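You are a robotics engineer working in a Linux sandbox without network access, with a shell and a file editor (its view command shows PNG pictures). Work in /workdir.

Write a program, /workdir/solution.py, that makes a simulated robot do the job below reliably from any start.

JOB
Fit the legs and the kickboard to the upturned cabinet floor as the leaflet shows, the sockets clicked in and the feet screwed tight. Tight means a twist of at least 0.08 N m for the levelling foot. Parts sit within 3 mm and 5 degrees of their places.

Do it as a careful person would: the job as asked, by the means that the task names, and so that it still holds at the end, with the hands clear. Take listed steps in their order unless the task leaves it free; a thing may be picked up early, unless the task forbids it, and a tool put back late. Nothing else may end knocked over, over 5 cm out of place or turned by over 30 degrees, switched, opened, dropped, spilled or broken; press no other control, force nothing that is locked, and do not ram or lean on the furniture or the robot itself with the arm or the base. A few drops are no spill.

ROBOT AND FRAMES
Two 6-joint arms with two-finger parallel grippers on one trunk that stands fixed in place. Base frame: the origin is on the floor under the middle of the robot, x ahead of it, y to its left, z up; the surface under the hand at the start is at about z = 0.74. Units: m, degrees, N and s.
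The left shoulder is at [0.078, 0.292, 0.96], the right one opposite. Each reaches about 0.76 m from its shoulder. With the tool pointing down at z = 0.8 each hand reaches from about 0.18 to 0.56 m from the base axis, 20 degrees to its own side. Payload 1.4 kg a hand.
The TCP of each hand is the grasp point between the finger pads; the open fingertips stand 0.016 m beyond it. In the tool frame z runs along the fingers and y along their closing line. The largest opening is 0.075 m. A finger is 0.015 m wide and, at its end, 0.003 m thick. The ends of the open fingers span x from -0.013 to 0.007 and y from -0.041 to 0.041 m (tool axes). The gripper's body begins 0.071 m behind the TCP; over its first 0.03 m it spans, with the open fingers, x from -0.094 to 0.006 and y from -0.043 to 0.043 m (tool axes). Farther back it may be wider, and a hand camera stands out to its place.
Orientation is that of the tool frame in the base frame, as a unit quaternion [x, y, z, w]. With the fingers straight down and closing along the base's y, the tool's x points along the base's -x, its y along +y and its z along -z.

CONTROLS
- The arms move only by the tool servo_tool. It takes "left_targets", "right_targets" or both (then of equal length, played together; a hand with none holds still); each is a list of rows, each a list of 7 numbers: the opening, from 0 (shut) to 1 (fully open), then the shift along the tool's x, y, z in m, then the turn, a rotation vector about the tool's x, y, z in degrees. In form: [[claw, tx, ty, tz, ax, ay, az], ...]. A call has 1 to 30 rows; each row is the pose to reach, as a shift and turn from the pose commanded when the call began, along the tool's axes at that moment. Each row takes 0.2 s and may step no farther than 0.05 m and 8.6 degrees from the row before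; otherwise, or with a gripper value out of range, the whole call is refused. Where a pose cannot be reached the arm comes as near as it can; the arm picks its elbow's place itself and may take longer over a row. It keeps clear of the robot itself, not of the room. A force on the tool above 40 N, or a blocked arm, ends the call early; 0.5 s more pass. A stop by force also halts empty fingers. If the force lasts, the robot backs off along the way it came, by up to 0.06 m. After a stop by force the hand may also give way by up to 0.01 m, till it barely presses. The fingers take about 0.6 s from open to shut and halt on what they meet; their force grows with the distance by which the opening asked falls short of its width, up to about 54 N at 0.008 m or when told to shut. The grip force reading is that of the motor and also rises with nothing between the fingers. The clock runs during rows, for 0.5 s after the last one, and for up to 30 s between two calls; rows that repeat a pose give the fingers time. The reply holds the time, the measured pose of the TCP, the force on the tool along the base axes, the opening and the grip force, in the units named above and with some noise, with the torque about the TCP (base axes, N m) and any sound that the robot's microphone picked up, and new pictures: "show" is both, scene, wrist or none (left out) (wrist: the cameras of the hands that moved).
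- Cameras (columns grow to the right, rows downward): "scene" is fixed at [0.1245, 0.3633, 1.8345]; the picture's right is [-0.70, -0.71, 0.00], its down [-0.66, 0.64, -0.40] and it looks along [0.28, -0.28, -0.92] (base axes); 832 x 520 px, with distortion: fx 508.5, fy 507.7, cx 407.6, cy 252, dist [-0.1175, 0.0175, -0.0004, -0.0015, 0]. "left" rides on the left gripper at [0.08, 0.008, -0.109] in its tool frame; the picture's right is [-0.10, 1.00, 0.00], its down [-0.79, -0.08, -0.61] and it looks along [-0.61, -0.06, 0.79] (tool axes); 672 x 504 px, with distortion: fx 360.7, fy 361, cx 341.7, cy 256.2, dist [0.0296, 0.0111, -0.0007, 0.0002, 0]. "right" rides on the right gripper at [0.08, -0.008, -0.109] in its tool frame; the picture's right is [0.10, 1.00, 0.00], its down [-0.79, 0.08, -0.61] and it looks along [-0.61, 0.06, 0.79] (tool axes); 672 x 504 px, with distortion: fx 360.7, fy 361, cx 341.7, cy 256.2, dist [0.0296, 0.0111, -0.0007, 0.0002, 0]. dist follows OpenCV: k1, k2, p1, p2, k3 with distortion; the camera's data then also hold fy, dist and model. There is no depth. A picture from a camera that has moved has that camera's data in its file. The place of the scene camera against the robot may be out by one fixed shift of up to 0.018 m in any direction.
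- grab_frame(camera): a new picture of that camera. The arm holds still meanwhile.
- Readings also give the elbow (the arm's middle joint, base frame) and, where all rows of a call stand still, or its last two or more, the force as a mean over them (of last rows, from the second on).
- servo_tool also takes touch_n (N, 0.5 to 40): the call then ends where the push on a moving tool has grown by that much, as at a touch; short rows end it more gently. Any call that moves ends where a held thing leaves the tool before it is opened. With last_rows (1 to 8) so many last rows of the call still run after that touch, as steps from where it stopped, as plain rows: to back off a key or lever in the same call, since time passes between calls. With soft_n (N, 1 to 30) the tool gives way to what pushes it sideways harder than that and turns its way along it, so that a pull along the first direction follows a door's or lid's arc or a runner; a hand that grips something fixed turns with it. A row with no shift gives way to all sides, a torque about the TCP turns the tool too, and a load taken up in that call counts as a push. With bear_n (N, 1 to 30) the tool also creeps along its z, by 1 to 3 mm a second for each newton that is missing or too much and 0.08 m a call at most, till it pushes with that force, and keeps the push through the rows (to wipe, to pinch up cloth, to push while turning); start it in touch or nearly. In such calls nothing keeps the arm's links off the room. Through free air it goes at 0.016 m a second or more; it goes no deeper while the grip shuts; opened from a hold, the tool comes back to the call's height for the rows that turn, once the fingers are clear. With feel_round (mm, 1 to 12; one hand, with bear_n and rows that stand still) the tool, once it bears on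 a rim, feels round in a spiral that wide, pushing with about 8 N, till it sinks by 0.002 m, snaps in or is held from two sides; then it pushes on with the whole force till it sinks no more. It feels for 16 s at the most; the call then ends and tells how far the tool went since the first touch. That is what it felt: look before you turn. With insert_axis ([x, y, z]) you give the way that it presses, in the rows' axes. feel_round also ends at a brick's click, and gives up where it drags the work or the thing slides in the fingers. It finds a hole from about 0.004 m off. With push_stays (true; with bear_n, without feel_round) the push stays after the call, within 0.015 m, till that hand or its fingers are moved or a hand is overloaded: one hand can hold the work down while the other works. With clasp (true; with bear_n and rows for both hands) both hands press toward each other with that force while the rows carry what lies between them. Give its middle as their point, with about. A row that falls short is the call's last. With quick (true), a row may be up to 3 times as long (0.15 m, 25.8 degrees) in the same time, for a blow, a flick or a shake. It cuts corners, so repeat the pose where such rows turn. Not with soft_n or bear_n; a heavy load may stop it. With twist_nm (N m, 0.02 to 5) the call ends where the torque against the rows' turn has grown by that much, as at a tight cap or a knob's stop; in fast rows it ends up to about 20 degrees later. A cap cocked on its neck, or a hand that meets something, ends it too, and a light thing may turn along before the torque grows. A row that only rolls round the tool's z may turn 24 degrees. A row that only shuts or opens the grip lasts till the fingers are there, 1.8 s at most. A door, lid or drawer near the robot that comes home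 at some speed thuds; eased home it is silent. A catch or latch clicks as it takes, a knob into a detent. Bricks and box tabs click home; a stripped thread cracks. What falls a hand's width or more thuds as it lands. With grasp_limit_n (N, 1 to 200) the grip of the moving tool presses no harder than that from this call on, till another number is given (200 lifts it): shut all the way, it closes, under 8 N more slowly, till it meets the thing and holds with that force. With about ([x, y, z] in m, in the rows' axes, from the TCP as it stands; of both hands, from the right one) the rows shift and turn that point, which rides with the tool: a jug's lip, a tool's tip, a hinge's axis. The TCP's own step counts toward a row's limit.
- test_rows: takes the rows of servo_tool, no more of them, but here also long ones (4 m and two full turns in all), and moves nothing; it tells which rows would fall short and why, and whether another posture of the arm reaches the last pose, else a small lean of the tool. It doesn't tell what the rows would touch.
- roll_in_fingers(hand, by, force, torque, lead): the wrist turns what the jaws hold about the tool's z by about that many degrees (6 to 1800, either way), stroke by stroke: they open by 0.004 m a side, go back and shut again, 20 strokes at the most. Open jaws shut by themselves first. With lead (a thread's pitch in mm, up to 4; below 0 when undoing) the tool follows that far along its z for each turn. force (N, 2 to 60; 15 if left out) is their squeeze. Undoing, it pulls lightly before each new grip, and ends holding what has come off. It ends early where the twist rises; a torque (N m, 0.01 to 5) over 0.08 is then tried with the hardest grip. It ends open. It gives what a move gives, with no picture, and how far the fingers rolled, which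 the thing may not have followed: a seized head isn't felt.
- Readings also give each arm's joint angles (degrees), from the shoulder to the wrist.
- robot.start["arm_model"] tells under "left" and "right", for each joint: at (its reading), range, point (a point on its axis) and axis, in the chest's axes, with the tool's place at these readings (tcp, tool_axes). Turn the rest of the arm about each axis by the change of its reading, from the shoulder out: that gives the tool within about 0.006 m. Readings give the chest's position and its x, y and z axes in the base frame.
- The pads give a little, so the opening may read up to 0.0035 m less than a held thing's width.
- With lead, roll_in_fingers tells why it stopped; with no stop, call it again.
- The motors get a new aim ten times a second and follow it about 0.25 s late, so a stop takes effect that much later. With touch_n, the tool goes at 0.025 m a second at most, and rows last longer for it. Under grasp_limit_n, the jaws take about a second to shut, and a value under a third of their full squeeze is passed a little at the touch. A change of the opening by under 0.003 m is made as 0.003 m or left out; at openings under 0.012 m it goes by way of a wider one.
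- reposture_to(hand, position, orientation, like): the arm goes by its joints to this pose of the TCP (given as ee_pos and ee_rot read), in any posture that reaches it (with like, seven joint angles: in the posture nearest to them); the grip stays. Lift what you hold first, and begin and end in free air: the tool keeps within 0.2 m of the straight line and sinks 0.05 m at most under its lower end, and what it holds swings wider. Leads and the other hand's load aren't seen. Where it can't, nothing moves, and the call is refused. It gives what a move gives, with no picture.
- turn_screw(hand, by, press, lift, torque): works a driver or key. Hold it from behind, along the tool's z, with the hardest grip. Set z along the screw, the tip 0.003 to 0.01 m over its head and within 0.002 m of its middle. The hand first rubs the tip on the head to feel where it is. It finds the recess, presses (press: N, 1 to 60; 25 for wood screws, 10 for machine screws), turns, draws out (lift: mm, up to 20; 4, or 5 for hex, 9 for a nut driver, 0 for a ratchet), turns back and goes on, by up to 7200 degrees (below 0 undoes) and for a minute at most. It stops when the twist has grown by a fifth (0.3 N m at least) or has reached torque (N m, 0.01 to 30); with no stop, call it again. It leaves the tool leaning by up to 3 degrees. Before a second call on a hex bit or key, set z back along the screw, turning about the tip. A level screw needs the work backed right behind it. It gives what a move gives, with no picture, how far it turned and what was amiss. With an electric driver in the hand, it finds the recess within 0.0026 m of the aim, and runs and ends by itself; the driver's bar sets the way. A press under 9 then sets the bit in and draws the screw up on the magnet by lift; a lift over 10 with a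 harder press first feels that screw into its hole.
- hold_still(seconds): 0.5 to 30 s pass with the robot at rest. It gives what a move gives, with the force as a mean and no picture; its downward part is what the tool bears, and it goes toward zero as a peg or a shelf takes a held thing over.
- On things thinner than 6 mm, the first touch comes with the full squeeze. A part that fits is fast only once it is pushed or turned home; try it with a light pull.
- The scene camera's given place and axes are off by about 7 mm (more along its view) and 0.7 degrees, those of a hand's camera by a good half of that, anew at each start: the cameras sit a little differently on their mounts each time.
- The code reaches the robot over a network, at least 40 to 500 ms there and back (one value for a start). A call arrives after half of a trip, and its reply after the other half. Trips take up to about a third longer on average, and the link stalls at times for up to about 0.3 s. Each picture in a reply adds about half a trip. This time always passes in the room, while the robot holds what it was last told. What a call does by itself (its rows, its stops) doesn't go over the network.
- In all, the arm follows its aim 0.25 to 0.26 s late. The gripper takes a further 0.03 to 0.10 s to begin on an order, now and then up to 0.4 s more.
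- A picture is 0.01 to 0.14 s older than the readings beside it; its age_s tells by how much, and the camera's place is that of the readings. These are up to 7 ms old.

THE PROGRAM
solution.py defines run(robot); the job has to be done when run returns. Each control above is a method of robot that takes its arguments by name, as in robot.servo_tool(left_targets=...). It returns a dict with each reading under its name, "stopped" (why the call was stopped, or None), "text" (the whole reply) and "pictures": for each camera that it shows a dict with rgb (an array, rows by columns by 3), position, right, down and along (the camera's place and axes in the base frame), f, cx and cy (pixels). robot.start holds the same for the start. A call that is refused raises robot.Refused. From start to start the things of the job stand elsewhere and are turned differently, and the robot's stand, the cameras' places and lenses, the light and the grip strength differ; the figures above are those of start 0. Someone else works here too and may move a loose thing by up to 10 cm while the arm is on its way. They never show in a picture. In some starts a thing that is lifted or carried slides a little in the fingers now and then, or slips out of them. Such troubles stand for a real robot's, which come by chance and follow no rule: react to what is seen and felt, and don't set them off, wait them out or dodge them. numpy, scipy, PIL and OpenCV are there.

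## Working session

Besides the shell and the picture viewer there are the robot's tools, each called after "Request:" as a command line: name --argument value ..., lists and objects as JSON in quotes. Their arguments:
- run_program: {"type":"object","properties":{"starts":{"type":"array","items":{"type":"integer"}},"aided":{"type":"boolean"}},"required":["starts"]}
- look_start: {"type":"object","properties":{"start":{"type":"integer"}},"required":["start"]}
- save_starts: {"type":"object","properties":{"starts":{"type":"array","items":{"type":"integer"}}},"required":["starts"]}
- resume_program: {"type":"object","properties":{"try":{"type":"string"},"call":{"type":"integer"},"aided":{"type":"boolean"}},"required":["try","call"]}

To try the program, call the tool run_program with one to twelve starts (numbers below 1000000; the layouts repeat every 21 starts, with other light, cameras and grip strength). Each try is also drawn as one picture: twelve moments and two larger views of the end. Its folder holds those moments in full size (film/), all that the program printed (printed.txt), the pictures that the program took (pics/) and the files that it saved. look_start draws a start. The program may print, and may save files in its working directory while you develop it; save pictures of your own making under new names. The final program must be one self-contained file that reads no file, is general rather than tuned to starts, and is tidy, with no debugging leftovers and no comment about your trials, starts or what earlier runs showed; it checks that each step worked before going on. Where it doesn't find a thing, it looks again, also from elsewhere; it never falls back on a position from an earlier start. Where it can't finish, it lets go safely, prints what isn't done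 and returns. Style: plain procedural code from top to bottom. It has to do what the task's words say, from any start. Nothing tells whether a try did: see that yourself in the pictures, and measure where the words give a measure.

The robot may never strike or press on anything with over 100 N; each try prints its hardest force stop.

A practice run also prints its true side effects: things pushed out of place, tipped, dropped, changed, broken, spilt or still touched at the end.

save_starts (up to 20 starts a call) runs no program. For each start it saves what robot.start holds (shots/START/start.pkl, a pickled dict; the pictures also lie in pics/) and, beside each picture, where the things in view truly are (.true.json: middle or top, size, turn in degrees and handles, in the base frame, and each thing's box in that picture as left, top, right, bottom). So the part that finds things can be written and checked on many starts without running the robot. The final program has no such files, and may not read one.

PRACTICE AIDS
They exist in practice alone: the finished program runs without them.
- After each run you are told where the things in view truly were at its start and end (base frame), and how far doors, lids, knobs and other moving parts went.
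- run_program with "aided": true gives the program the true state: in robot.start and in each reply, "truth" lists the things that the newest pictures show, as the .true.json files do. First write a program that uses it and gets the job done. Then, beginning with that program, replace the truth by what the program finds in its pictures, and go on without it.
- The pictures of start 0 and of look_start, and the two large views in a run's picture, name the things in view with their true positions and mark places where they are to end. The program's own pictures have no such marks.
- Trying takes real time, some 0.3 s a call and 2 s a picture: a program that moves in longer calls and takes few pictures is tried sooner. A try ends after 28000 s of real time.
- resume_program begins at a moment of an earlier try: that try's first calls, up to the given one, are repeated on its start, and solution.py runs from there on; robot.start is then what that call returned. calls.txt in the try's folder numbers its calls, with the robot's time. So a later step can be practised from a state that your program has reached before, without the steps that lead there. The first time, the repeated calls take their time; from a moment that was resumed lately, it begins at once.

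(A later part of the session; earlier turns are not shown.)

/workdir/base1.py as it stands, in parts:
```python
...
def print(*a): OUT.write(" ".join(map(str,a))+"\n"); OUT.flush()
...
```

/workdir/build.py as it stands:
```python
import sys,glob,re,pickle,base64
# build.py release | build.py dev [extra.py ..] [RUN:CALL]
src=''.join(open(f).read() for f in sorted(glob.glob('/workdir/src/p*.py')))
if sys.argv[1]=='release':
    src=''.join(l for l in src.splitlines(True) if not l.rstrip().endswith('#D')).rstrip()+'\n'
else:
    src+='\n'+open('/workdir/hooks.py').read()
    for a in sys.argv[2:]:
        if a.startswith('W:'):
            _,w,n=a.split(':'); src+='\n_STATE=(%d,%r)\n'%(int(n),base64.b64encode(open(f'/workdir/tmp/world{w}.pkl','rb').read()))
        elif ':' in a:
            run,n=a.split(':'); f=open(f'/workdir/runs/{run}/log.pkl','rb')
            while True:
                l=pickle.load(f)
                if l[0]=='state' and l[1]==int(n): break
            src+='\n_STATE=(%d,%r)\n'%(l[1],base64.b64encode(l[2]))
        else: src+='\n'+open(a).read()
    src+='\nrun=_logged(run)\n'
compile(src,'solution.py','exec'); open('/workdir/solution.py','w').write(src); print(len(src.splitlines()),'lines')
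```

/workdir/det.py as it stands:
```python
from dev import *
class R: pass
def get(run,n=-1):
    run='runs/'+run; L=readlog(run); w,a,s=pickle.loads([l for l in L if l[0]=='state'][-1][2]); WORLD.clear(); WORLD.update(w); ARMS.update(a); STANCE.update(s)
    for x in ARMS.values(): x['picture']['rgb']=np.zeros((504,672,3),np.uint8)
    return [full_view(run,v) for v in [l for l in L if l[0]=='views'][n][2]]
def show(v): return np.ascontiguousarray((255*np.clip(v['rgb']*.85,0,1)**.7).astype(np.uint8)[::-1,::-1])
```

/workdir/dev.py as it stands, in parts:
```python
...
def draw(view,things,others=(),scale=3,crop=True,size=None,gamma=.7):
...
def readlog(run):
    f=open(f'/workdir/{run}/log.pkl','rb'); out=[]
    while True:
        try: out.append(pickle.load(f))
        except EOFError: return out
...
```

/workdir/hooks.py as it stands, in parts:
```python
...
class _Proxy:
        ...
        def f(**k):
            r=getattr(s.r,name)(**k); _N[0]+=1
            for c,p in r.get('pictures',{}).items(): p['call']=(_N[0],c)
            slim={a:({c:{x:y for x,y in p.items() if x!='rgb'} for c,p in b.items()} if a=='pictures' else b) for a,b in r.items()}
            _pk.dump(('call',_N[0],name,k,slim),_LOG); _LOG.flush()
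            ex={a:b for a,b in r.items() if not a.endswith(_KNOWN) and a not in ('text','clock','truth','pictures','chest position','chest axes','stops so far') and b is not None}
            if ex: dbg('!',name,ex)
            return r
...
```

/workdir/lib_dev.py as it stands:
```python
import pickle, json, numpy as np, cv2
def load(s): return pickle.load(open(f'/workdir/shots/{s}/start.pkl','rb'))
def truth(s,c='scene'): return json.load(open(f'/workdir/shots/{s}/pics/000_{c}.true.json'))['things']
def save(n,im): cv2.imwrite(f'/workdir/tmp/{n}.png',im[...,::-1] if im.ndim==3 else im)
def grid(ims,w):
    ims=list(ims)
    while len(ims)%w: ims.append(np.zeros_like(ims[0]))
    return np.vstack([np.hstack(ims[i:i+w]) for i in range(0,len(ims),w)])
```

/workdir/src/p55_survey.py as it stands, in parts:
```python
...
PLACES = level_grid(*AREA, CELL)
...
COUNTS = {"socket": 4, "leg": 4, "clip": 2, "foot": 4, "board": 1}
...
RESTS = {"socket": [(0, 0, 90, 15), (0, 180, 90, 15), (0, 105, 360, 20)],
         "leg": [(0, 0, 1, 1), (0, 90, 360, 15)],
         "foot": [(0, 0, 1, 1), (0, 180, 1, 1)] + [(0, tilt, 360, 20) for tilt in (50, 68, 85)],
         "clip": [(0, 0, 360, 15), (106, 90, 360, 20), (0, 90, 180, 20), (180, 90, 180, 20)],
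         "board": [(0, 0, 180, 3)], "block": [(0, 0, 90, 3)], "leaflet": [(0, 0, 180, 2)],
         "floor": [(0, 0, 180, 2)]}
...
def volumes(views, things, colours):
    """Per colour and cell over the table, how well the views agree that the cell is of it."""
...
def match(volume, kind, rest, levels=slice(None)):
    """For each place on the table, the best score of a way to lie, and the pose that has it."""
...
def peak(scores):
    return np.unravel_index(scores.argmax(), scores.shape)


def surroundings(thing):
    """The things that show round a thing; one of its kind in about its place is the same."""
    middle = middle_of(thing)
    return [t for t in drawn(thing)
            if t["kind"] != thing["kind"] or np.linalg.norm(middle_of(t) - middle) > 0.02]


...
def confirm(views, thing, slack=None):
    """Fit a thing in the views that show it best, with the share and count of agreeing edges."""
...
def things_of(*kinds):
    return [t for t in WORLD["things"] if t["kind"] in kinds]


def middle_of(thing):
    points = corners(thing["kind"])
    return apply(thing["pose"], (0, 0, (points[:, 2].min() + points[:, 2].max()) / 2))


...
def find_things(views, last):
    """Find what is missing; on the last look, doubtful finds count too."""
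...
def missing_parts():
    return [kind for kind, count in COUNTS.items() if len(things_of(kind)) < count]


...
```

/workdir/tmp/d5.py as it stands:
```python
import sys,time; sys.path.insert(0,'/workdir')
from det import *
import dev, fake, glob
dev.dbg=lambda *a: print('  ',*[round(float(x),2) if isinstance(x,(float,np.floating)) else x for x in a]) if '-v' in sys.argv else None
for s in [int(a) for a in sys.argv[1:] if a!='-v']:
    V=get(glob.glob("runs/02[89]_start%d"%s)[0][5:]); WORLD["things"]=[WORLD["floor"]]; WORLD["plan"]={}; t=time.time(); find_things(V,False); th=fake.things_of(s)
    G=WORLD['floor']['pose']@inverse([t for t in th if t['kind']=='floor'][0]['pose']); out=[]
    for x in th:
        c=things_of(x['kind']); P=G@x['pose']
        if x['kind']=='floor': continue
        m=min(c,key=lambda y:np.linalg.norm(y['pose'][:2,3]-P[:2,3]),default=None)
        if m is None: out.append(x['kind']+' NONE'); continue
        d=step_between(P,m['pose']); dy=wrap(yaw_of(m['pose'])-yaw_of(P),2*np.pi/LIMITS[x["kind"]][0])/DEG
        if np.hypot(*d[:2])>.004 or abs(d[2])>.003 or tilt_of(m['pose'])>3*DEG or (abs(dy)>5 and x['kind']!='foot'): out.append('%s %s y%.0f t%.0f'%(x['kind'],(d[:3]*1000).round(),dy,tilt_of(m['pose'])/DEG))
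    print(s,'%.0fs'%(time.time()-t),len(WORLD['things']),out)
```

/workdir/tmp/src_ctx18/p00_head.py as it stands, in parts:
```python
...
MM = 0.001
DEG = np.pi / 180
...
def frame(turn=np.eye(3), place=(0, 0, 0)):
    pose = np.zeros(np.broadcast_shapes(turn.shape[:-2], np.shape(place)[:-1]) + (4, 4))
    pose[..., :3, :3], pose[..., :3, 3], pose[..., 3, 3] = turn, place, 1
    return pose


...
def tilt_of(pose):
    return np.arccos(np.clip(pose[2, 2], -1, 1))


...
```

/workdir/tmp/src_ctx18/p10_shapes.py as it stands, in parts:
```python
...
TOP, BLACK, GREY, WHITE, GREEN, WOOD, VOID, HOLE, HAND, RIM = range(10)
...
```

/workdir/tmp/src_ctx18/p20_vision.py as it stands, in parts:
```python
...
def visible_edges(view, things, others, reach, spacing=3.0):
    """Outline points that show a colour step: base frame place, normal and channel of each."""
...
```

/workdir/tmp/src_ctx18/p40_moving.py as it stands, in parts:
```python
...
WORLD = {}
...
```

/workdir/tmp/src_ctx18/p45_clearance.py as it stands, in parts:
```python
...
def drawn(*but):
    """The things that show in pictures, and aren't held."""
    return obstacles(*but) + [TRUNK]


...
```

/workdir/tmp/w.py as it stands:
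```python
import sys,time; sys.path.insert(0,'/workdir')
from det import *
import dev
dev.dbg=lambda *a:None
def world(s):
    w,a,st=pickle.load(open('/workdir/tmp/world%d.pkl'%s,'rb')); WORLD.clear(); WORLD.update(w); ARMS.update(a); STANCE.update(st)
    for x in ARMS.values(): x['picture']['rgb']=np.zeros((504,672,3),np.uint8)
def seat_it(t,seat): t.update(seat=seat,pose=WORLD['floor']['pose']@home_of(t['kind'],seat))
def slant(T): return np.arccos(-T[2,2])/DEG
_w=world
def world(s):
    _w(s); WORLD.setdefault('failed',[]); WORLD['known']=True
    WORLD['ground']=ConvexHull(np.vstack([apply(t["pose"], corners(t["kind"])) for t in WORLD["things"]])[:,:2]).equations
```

```bash
cd /workdir; grep -v -E "resync|confirm|s part|fit floor" runs/052_start122/out.txt | cut -c1-190 | head -14;  grep -E "PLAN|TROUBLE|seated|snap" runs/052_start122/out.txt | cut -c1-170; echo; awk '$1>=108 && $1<=123' runs/049_start122/out.txt | grep -v resync | cut -c1-190; python3 build.py dev 049_start105:697
```

```text
243 622s RESUMED
243 622s STATE step
243 622s PLAN socket [797. 246. 759.] tilt 0 left seat None slant 66 pad [-6.  3. 42.] [ 4. 83. 39. -7. 90.  0.] to [456.   9. 756.] tilt 0
244 630s fit m socket 1.00 59 d [ 3.3  1.1 -3.2  0.   0.  -1.1] sd [0.6 0.1 0.2 0.2 0.5 3. ] at [800.2 246.8 736.8] 17.7 0.1
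247 637s fit m socket 0.62 151 d [ 0.9 -1.3 -0.4  0.   0.   0.3] sd [0.2 0.1 0.1 0.1 0.2 0.2] at [801.1 245.5 736.4] 18.0 0.1
247 637s poised 12 l tcp [779.1 248.9 792.8] err [ 0.4  0.8  2.5  0.3 -0.2  0.1] lag [ 0.4  2.1  0.8 -1.4  0.9  0.9] F [0.9 0.5 3.2] T [0.05, 0.09, -0.09] o 66.4 0
248 639s fit m socket 0.77 197 d [ 2.3 -1.9  0.1  0.   0.   0.1] sd [0.2 0.1 0.1 0.1 0.1 0.2] at [802.5 244.9 736.9] 17.7 0.1
248 639s at grasp l tcp [786.5 247.8 783.2] err [-1.   2.   2.9  0.1 -1.   0.1] lag [ 0.2  2.5 -2.3  2.3 -1.1  0.9] F [-15.1   1.7   3.8] T [0.08, -0.05, 0.0] o 66.4 0.1
249 642s fit m socket 0.78 196 d [ 0.7  0.3 -0.   0.   0.   0.1] sd [0.2 0.1 0.  0.1 0.1 0.2] at [803.2 245.2 736.9] 17.8 0.1
249 642s at grasp l tcp [788.9 247.2 783.2] err [ 0.6  1.1  2.9  0.1 -1.   0.2] lag [ 0.5  2.7 -2.7  2.6 -0.5  0.9] F [-15.    1.9   3.8] T [0.06, -0.06, -0.05] o 66.4 0.1
250 645s shut l tcp [790.  246.8 783.8] lag [ 0.2  0.3  0.7 -0.5 -0.3  0.5] F [5.2 0.1 1.3] T [0.11, 0.53, -0.06] o 41.3 53.8
251 647s lifted l tcp [788.5 247.3 811.5] err [-1.5  0.5 -7.2  0.   0.4  0. ] lag [ 0.2 -2.6  0.1  1.4 -0.3  0.5] F [10.6 -0.4 -4.2] T [0.06, -0.13, 0.01] o 41.3 53.8
254 657s fit m socket 0.84 113 d [-1.4 -2.   0.4 -0.   0.1 -0.1] sd [0.1 0.2 0.1 0.1 0.1 0.2] at [441.5 -52.8 813.1] -89.7 0.9
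259 667s lower -1 0 err 0.4 -2.8 -1 -0.8 0.4 0.4 lag 0.5 1.6 0.5 -0.4 1.5 0.2 F 7 1 5 T 0.25 0.11 -0.1
243 622s PLAN socket [797. 246. 759.] tilt 0 left seat None slant 66 pad [-6.  3. 42.] [ 4. 83. 39. -7. 90.  0.] to [456.   9. 756.] tilt 0
263 674s PLAN socket [457.   8. 775.] tilt 0 right seat 1 slant 10 pad [ 0.  0. 28.] [38. 63. 52. 56. 89.  0.]
299 754s seated? socket [-0.4  0.3 -0.2 -0.4  1.9  0.1] 0.06

108 292s dropped err 0.4 -0.2 -1 -0 0.5 -0.1 lag 0.2 2 0.3 -0.5 0.7 0.5 F -0 2 3 T 0.02 0.07 -0.04
109 294s lower 5 0 err 0.6 -0.2 5.9 0.1 0.1 -0.2 lag 0.4 1.2 1.8 -2 1.2 1 F 8 -3 8 T -0.02 0.17 -0.26
109 294s fit floor holes 1.00 154 d [ 0.1  0.2 -1.6  0.2  0.2  0.1] sd [0.2 0.1 0.2 0.1 0.2 0.1] at [490.1  87.2 754.4] -95.7 0.3
109 294s landed 0 err 0.6 -0.4 -4.2 0.1 0 -0.3 lag 0.4 1.2 1.8 -2 1.2 1 F 8 -3 8 T -0.02 0.17 -0.26
110 296s lower -0 8 err -0.4 -0.6 2.7 0.1 0 -0.4 lag 0.1 4.4 2.6 -2 0.8 1.1 F 1 0 13 T 0 0.12 -0.26
111 298s lower -0 16 err -0.7 -0 -2.7 0 -0.1 -0.3 lag -0.5 6.8 3.1 -1 0.8 1.1 F 2 -1 19 T 0.07 0.13 -0.34
112 298s ! servo_tool {'heard': 'snap'}
112 300s lower -0 22 err -0.3 -0.3 -2.6 0.1 0.3 -0.4 lag -0.2 4.7 3.2 0.1 1 1.2 F 2 -1 16 T -0.12 -0.18 -0.29
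114 304s open l tcp [487.6  87.3 781.4] lag [-0.3  1.1  0.4  0.   0.7  0.7] F [0.2 0.1 0.2] T [0.02, -0.01, 0.0] o 66.2 0
115 306s fit floor holes 1.00 168 d [ 1.2  0.5  0.5  0.1 -0.  -0. ] sd [0.2 0.1 0.3 0.1 0.2 0.1] at [491.4  87.7 756.5] -95.7 0.1
115 306s fit m socket 1.00 154 d [ 0.  -0.2 -0.   0.2  0.6 -0. ] sd [0.2 0.1 0.2 0.4 0.5 0.2] at [491.4  87.5 746.4] 84.2 0.6
115 306s seated? socket [ 0.2  0.  -0.  -0.6  0.2 -0. ] 179.97
115 306s STATE step
115 306s PLAN socket [688. 142. 756.] tilt 0 left seat None slant 60 pad [ 0.  0. 30.] [  4.  78.  44.  16.  43. -38.] to [407.  16. 756.] tilt 0
116 316s fit m socket 0.96 123 d [ 1.8  1.2  0.1 -0.   0.1 -0.2] sd [0.1 0.3 0.1 0.4 0.3 0.3] at [689.9 143.5 737. ] 13.0 0.2
119 321s fit m socket 0.63 131 d [-0.5 -1.7  0.  -0.   0.1 -0.5] sd [0.1 0.3 0.1 0.3 0.2 0.2] at [689.4 141.8 737. ] 12.5 0.2
119 321s poised 28 l tcp [677.5 163.4 791.9] err [-2.1  0.6 -1.9  0.   0.4 -0.1] lag [ 0.5  1.9  0.4 -1.4  1.2  0.9] F [-1.8  1.1  2.8] T [-0.04, 0.1, -0.12] o 66.2 0.1
120 324s fit m socket 0.72 197 d [ 0.3 -1.6  0.7 -0.  -0.  -0.2] sd [0.1 0.2 0.1 0.2 0.1 0.2] at [690.1 141.9 737.7] 12.8 0.1
120 324s at grasp l tcp [690.  150.8 771.8] err [ 3.7  0.3  2.2 -0.1 -1.  -0. ] lag [ 0.5  1.6 -0.8 -0.7  1.3  0.9] F [-14.1   1.4   2.9] T [-0.04, -0.08, -0.09] o 66.2 0.1
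121 326s fit m socket 0.67 162 d [ 0.4 -1.7  3.2  0.1 -0.   1. ] sd [0.1 0.2 0.1 0.3 0.2 0.2] at [690.3 141.8 740.2] 14.0 0.1
121 326s at grasp l tcp [684.2 151.1 767. ] err [-2.   0.6 -2.6  0.1  0.4  0. ] lag [ 0.3 -1.9 -0.1  1.   0.7  0.6] F [12.6  0.  -3.4] T [-0.03, -0.07, -0.06] o 66.2 0
122 328s shut l tcp [684.1 151.  766.6] lag [ 0.2 -1.1 -0.1  0.4  0.7  0.5] F [7. 0. 0.] T [-0.01, -0.05, -0.07] o 56.8 54
123 330s TROUBLE the fingers missed the socket
3074 lines
```

Request:
resume_program --try "049_start105" --call 697 --aided true

```text
start 105: the program ran to its end; ended at 1942 s after 57 calls; force stops 0; side effects: none; picture: runs/053_start105/film.png
truly, at the start (base frame, m): cabinet floor middle [0.317, 0.049, 0.748], turned -93.0 degrees; cabinet leg middle [0.508, 0.284, 0.787], turned 170.0 degrees; cabinet leg middle [0.565, 0.135, 0.787], turned 162.0 degrees; cabinet leg middle [0.429, 0.325, 0.787], turned -28.0 degrees; cabinet leg middle [0.339, 0.521, 0.787], turned -50.0 degrees; plinth clip middle [0.285, -0.186, 0.748], turned -20.0 degrees; plinth clip middle [0.561, -0.202, 0.748], turned -12.0 degrees; green kickboard middle [0.509, 0.03, 0.803], turned -90.0 degrees; leg socket middle [0.214, 0.35, 0.759], turned 32.0 degrees; levelling foot middle [0.574, -0.118, 0.772], turned 23.0 degrees; leg socket middle [0.28, 0.447, 0.759], turned 91.0 degrees; levelling foot middle [0.342, -0.32, 0.772], turned -163.0 degrees; leg socket middle [0.348, 0.312, 0.759], turned 150.0 degrees; leg socket middle [0.45, 0.465, 0.759], turned 35.0 degrees; levelling foot middle [0.393, -0.145, 0.772], turned -37.0 degrees
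truly, at the end (base frame, m): cabinet floor middle [0.317, 0.049, 0.748], turned -93.0 degrees; cabinet leg middle [0.374, 0.161, 0.808], turned 177.0 degrees; cabinet leg middle [0.236, -0.062, 0.809], turned 174.0 degrees; cabinet leg middle [0.362, -0.069, 0.808], turned -93.0 degrees; cabinet leg middle [0.248, 0.167, 0.808], turned -95.0 degrees; plinth clip middle [0.384, 0.16, 0.792], turned -93.0 degrees; plinth clip middle [0.372, -0.069, 0.792], turned -93.0 degrees; green kickboard middle [0.409, 0.043, 0.814], turned -93.0 degrees; leg socket middle [0.236, -0.062, 0.765], turned -3.0 degrees; levelling foot middle [0.248, 0.167, 0.858], turned 85.0 degrees; leg socket middle [0.248, 0.167, 0.765], turned 87.0 degrees; levelling foot middle [0.362, -0.069, 0.858], turned -123.0 degrees; leg socket middle [0.363, -0.069, 0.765], turned 87.0 degrees; levelling foot middle [0.235, -0.062, 0.858], turned -154.0 degrees; leg socket middle [0.375, 0.161, 0.765], turned -3.0 degrees; levelling foot middle [0.374, 0.161, 0.858], turned -4.0 degrees
All parts are fitted.
```

```bash
cd /workdir; grep -h -E "waiting|sliding|PLAN board|TROUBLE|^[0-9]+ [0-9]+s board" runs/053_start105/out.txt | cut -c1-170; export OMP_NUM_THREADS=1 OPENBLAS_NUM_THREADS=1; cat > tmp/n6.py <<'E'
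import sys,time; sys.path.insert(0,'/workdir')
import os; os.chdir('/workdir')
from det import *
import dev
dev.dbg=lambda *a: None
for run in sys.argv[1:]:
    V=get(run,0); L=readlog('runs/'+run); w,a,s=pickle.loads([l for l in L if l[0]=='state'][0][2]); del L
    old=[t for t in w['things'] if t['kind'] in COUNTS]; WORLD.update(w); WORLD["things"]=[WORLD["floor"]]; WORLD["plan"]={}; t=time.time(); find_things(V,False); out=[]
    new=things_of(*COUNTS)
    for x in new:
        if min([np.linalg.norm(middle_of(x)-middle_of(o)) for o in old if o['kind']==x['kind']],default=1)>.004 or tilt_of(x['pose'])>.2: out.append(('new',x['kind'],(middle_of(x)/MM).round(),round(tilt_of(x['pose'])/DEG)))
    print(run,len(V),'%.0fs'%(time.time()-t),len(new),missing_parts(),out)
E
python3 tmp/n6.py 049_start124 048_start103 049_start112
```

```text
697 1824s PLAN board [514.  29. 802.] tilt 0 left seat 0 slant 15 pad [  0.   0. 103.] [ 30.  70.  25.  78.  76. -59.]
720 1880s waiting [[-1.1, 5.4, 32.3], [-1.1, 5.6, 32.4]]
722 1883s sliding 28 [[-0.4, -0.2, 21.6], [-0.4, 1.4, 20.0]]
724 1886s sliding 22 [[0.7, 0.3, 20.4], [0.7, 1.1, 20.1]]
726 1889s sliding 16 [[0.3, 2.6, 19.1], [0.3, 2.3, 19.2]]
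728 1893s sliding 11 [[0.5, 2.5, 18.9], [0.5, 2.5, 19.1]]
733 1902s waiting [[-1.8, 3.8, 31.6], [-1.8, 3.0, 29.9]]
735 1905s sliding 28 [[-1.7, -0.5, 20.8], [-1.7, 1.0, 18.9]]
737 1908s sliding 22 [[-0.4, -0.2, 20.0], [-0.4, 0.3, 18.7]]
739 1911s sliding 16 [[-0.2, -0.8, 15.2], [-0.2, -0.8, 15.7]]
741 1914s sliding 11 [[0.6, -0.4, 14.5], [0.6, -1.4, 14.7]]
743 1918s sliding 5 [[-1.5, -0.8, 4.9], [-1.5, -0.2, 3.9]]
745 1922s sliding -1 [[-0.7, -0.4, -0.5], [-0.7, -0.3, -0.9]]
749 1928s board [[-0.7, -0.5, -1.1], [-0.7, -0.6, -1.1]]
049_start124 44 66s 14 ['foot'] []
048_start103 44 73s 14 ['foot'] []
049_start112 44 46s 15 [] []
```

```bash
cd /workdir; export OMP_NUM_THREADS=1 OPENBLAS_NUM_THREADS=1; cat > tmp/n7.py <<'E'
import sys,time; sys.path.insert(0,'/workdir')
import os; os.chdir('/workdir')
from det import *
import dev
dev.dbg=lambda *a: None
run=sys.argv[1]
V=get(run,0); L=readlog('runs/'+run); w,a,s=pickle.loads([l for l in L if l[0]=='state'][0][2]); print([(l[1],len(l[2])) for l in L if l[0]=='views']); del L
WORLD.update(w); WORLD['things']=WORLD['things'][:-1]
t={'kind':'foot','pose':frame(place=(.677,-.028,.74))}
vol=volumes(V,drawn(),(BLACK,))[0]; sc,ps=match(vol,'foot',RESTS['foot'][0]); near=np.linalg.norm(PLACES-t['pose'][:3,3],axis=-1)<.02
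print('score',(sc*near).max(),PLACES[peak(sc*near)]); f=confirm(V,t); print(f['share'],f['count'],f['edges'],f['pose'][:3,3])
cnt=np.array([len(visible_edges(v,[t],surroundings(t),4,6.0)[0]) for v in V]); print(cnt)
ims=[draw(V[k],[f],surroundings(t),size=300)[::-1,::-1] for k in np.argsort(-cnt)[:8]]
cv2.imwrite('tmp/a.png',np.vstack([np.hstack(ims[i:i+4]) for i in range(0,len(ims),4)])[...,::-1])
E
python3 tmp/n7.py 048_start103; python3 tmp/n7.py 049_start124
```

```text
[(99, 44), (677, 20), (710, 32), (744, 44)]
score 0.22674788534641266 [ 0.69 -0.02  0.74]
1.0 154 154 [ 0.68 -0.03  0.74]
[ 0  0  0  0  0  4  0  8  9  8  3  0  0  0  0  0  0  0  4 14  0  7  0  0  0  0  0  0  0  0  0  0 10  0  0  0  0  0  7  0  0  0  0  0]
[(97, 44), (684, 20), (715, 32)]
score 0.21669599413871765 [ 0.69 -0.02  0.74]
1.0 96 96 [ 0.68 -0.03  0.74]
[ 0  0  3  0  5  0  5  0  0  0  0  0  0  0  0 14  5  0  0  0  0  0  0  0  0  0  0  0  0  0  0  0  0  9  0  0  0  0  9  0  0  0  0  0]
```

View /workdir/tmp/a.png

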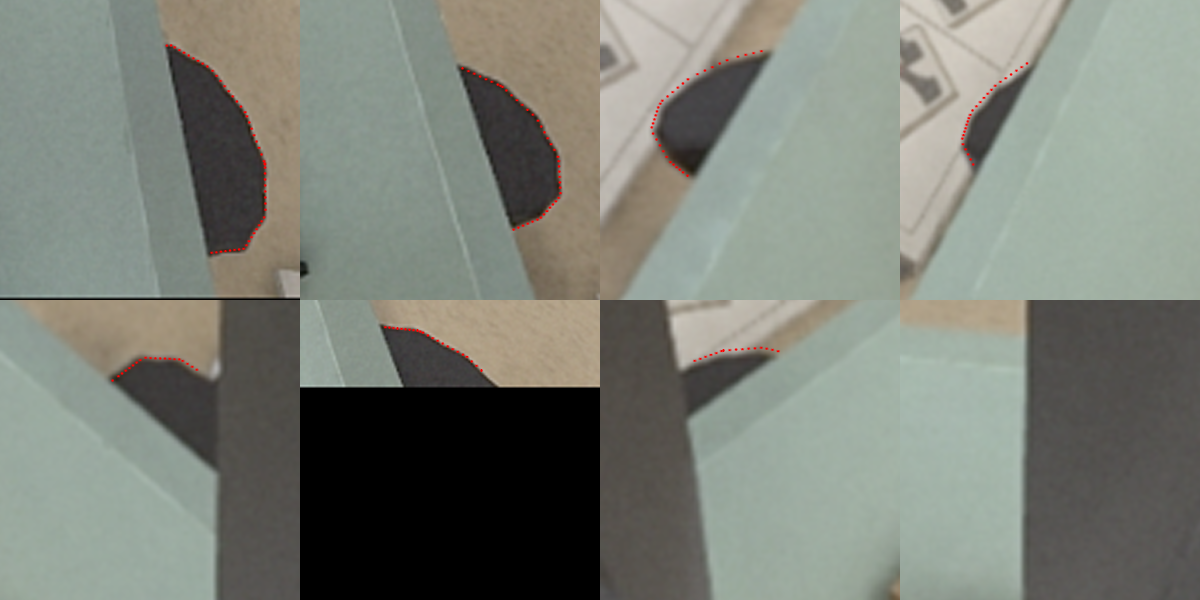

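```bash
cd /workdir; export OMP_NUM_THREADS=1 OPENBLAS_NUM_THREADS=1; cat tmp/pl.py | head -30; timeout 560 python3 tmp/d5.py 0 1 2 3 4 5 6 7 8 9 10 11 12 13 14 15 16 17 18 19 20
```

```text
from w import *
for s in map(int,sys.argv[1:]):
    world(s); t0=time.time(); out=''; WORLD['slack']=0.
    for kind in STEPS:
        for k in range(12):
            seats=free_seats(kind); loose=[t for t in things_of(kind) if 'seat' not in t]
            if not seats or not loose: break
            try: p=next_move(kind,seats)
            except RuntimeError:
                out+=' !!%s%s'%(kind,[(middle_of(t)[:2]/MM).round().tolist() for t in loose])
                for t,x in zip(loose,seats): seat_it(t,x)
                break
            t=p['thing']; T=t['pose']@p['grip']; G=GRIPS[t['kind']]; c=G[1][np.abs(G[0]-p['grip']).sum((1,2)).argmin()]
            out+=' %s%s%s/%.0f%s%s'%(t['kind'][0],p['hand'][0].upper(),p['seat'] if p['seat'] is not None else '_' if p['pose'][2,2]>.9 else '~',slant(T),'' if not c else '*%.0f'%(100*c),'' if not WORLD['slack'] else '(S%.1f)'%WORLD['slack'])
            if p['seat'] is None: t['pose']=p['pose']
            else: seat_it(t,p['seat'])
            if t['kind']=='board' and p['seat'] is None: out+=str((p['pose'][:2,3]/MM).round())+'%.0f'%(yaw_of(p['pose'])/DEG)
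    print(s,'%.0fs'%(time.time()-t0),out,flush=True)
```

```bash
cd /workdir; export OMP_NUM_THREADS=1 OPENBLAS_NUM_THREADS=1; ps aux --sort=-%cpu | head -4 | cut -c1-150; python3 build.py release; awk 'length>100{print FILENAME": "FNR}' solution.py; grep -n -E "dbg|#D|open\(" solution.py | head; time timeout 100 python3 -u tmp/d5.py 0 5; cd tmp; time timeout 100 python3 -u pl.py 17
```

```text
USER       PID %CPU %MEM    VSZ   RSS TTY      STAT START   TIME COMMAND
root         1  0.3  0.4  69064 16584 ?        S<Ll Dec29   8:01 /process_api --firecracker-init --addr 0.0.0.0:2024 --max-ws-buffer-size 32768 --bloc
root     17429  0.3  0.0      0     0 ?        I    Dec30   1:01 [kdamond.0]
2932 lines
0 52s 19 ['leg [ 0.  1. -0.] y7 t0']
17 48s  sL2/10 sL_/65*44 sR3/10 sL0/10 sL_/60 sR1/10 lL2/10 lL3/35 lL0/10 lL1/15 cR2/32 cR3/12 fR2/35 fR3/10 fR0/20 fR1/10 bR0/48*2
real	1m40.008s
user	1m39.020s
sys	0m0.582s

real	0m49.019s
user	0m48.244s
sys	0m0.702s
```

```bash
cd /workdir; cp solution.py tmp/release_ctx19.py
```

```text
(no output)
```

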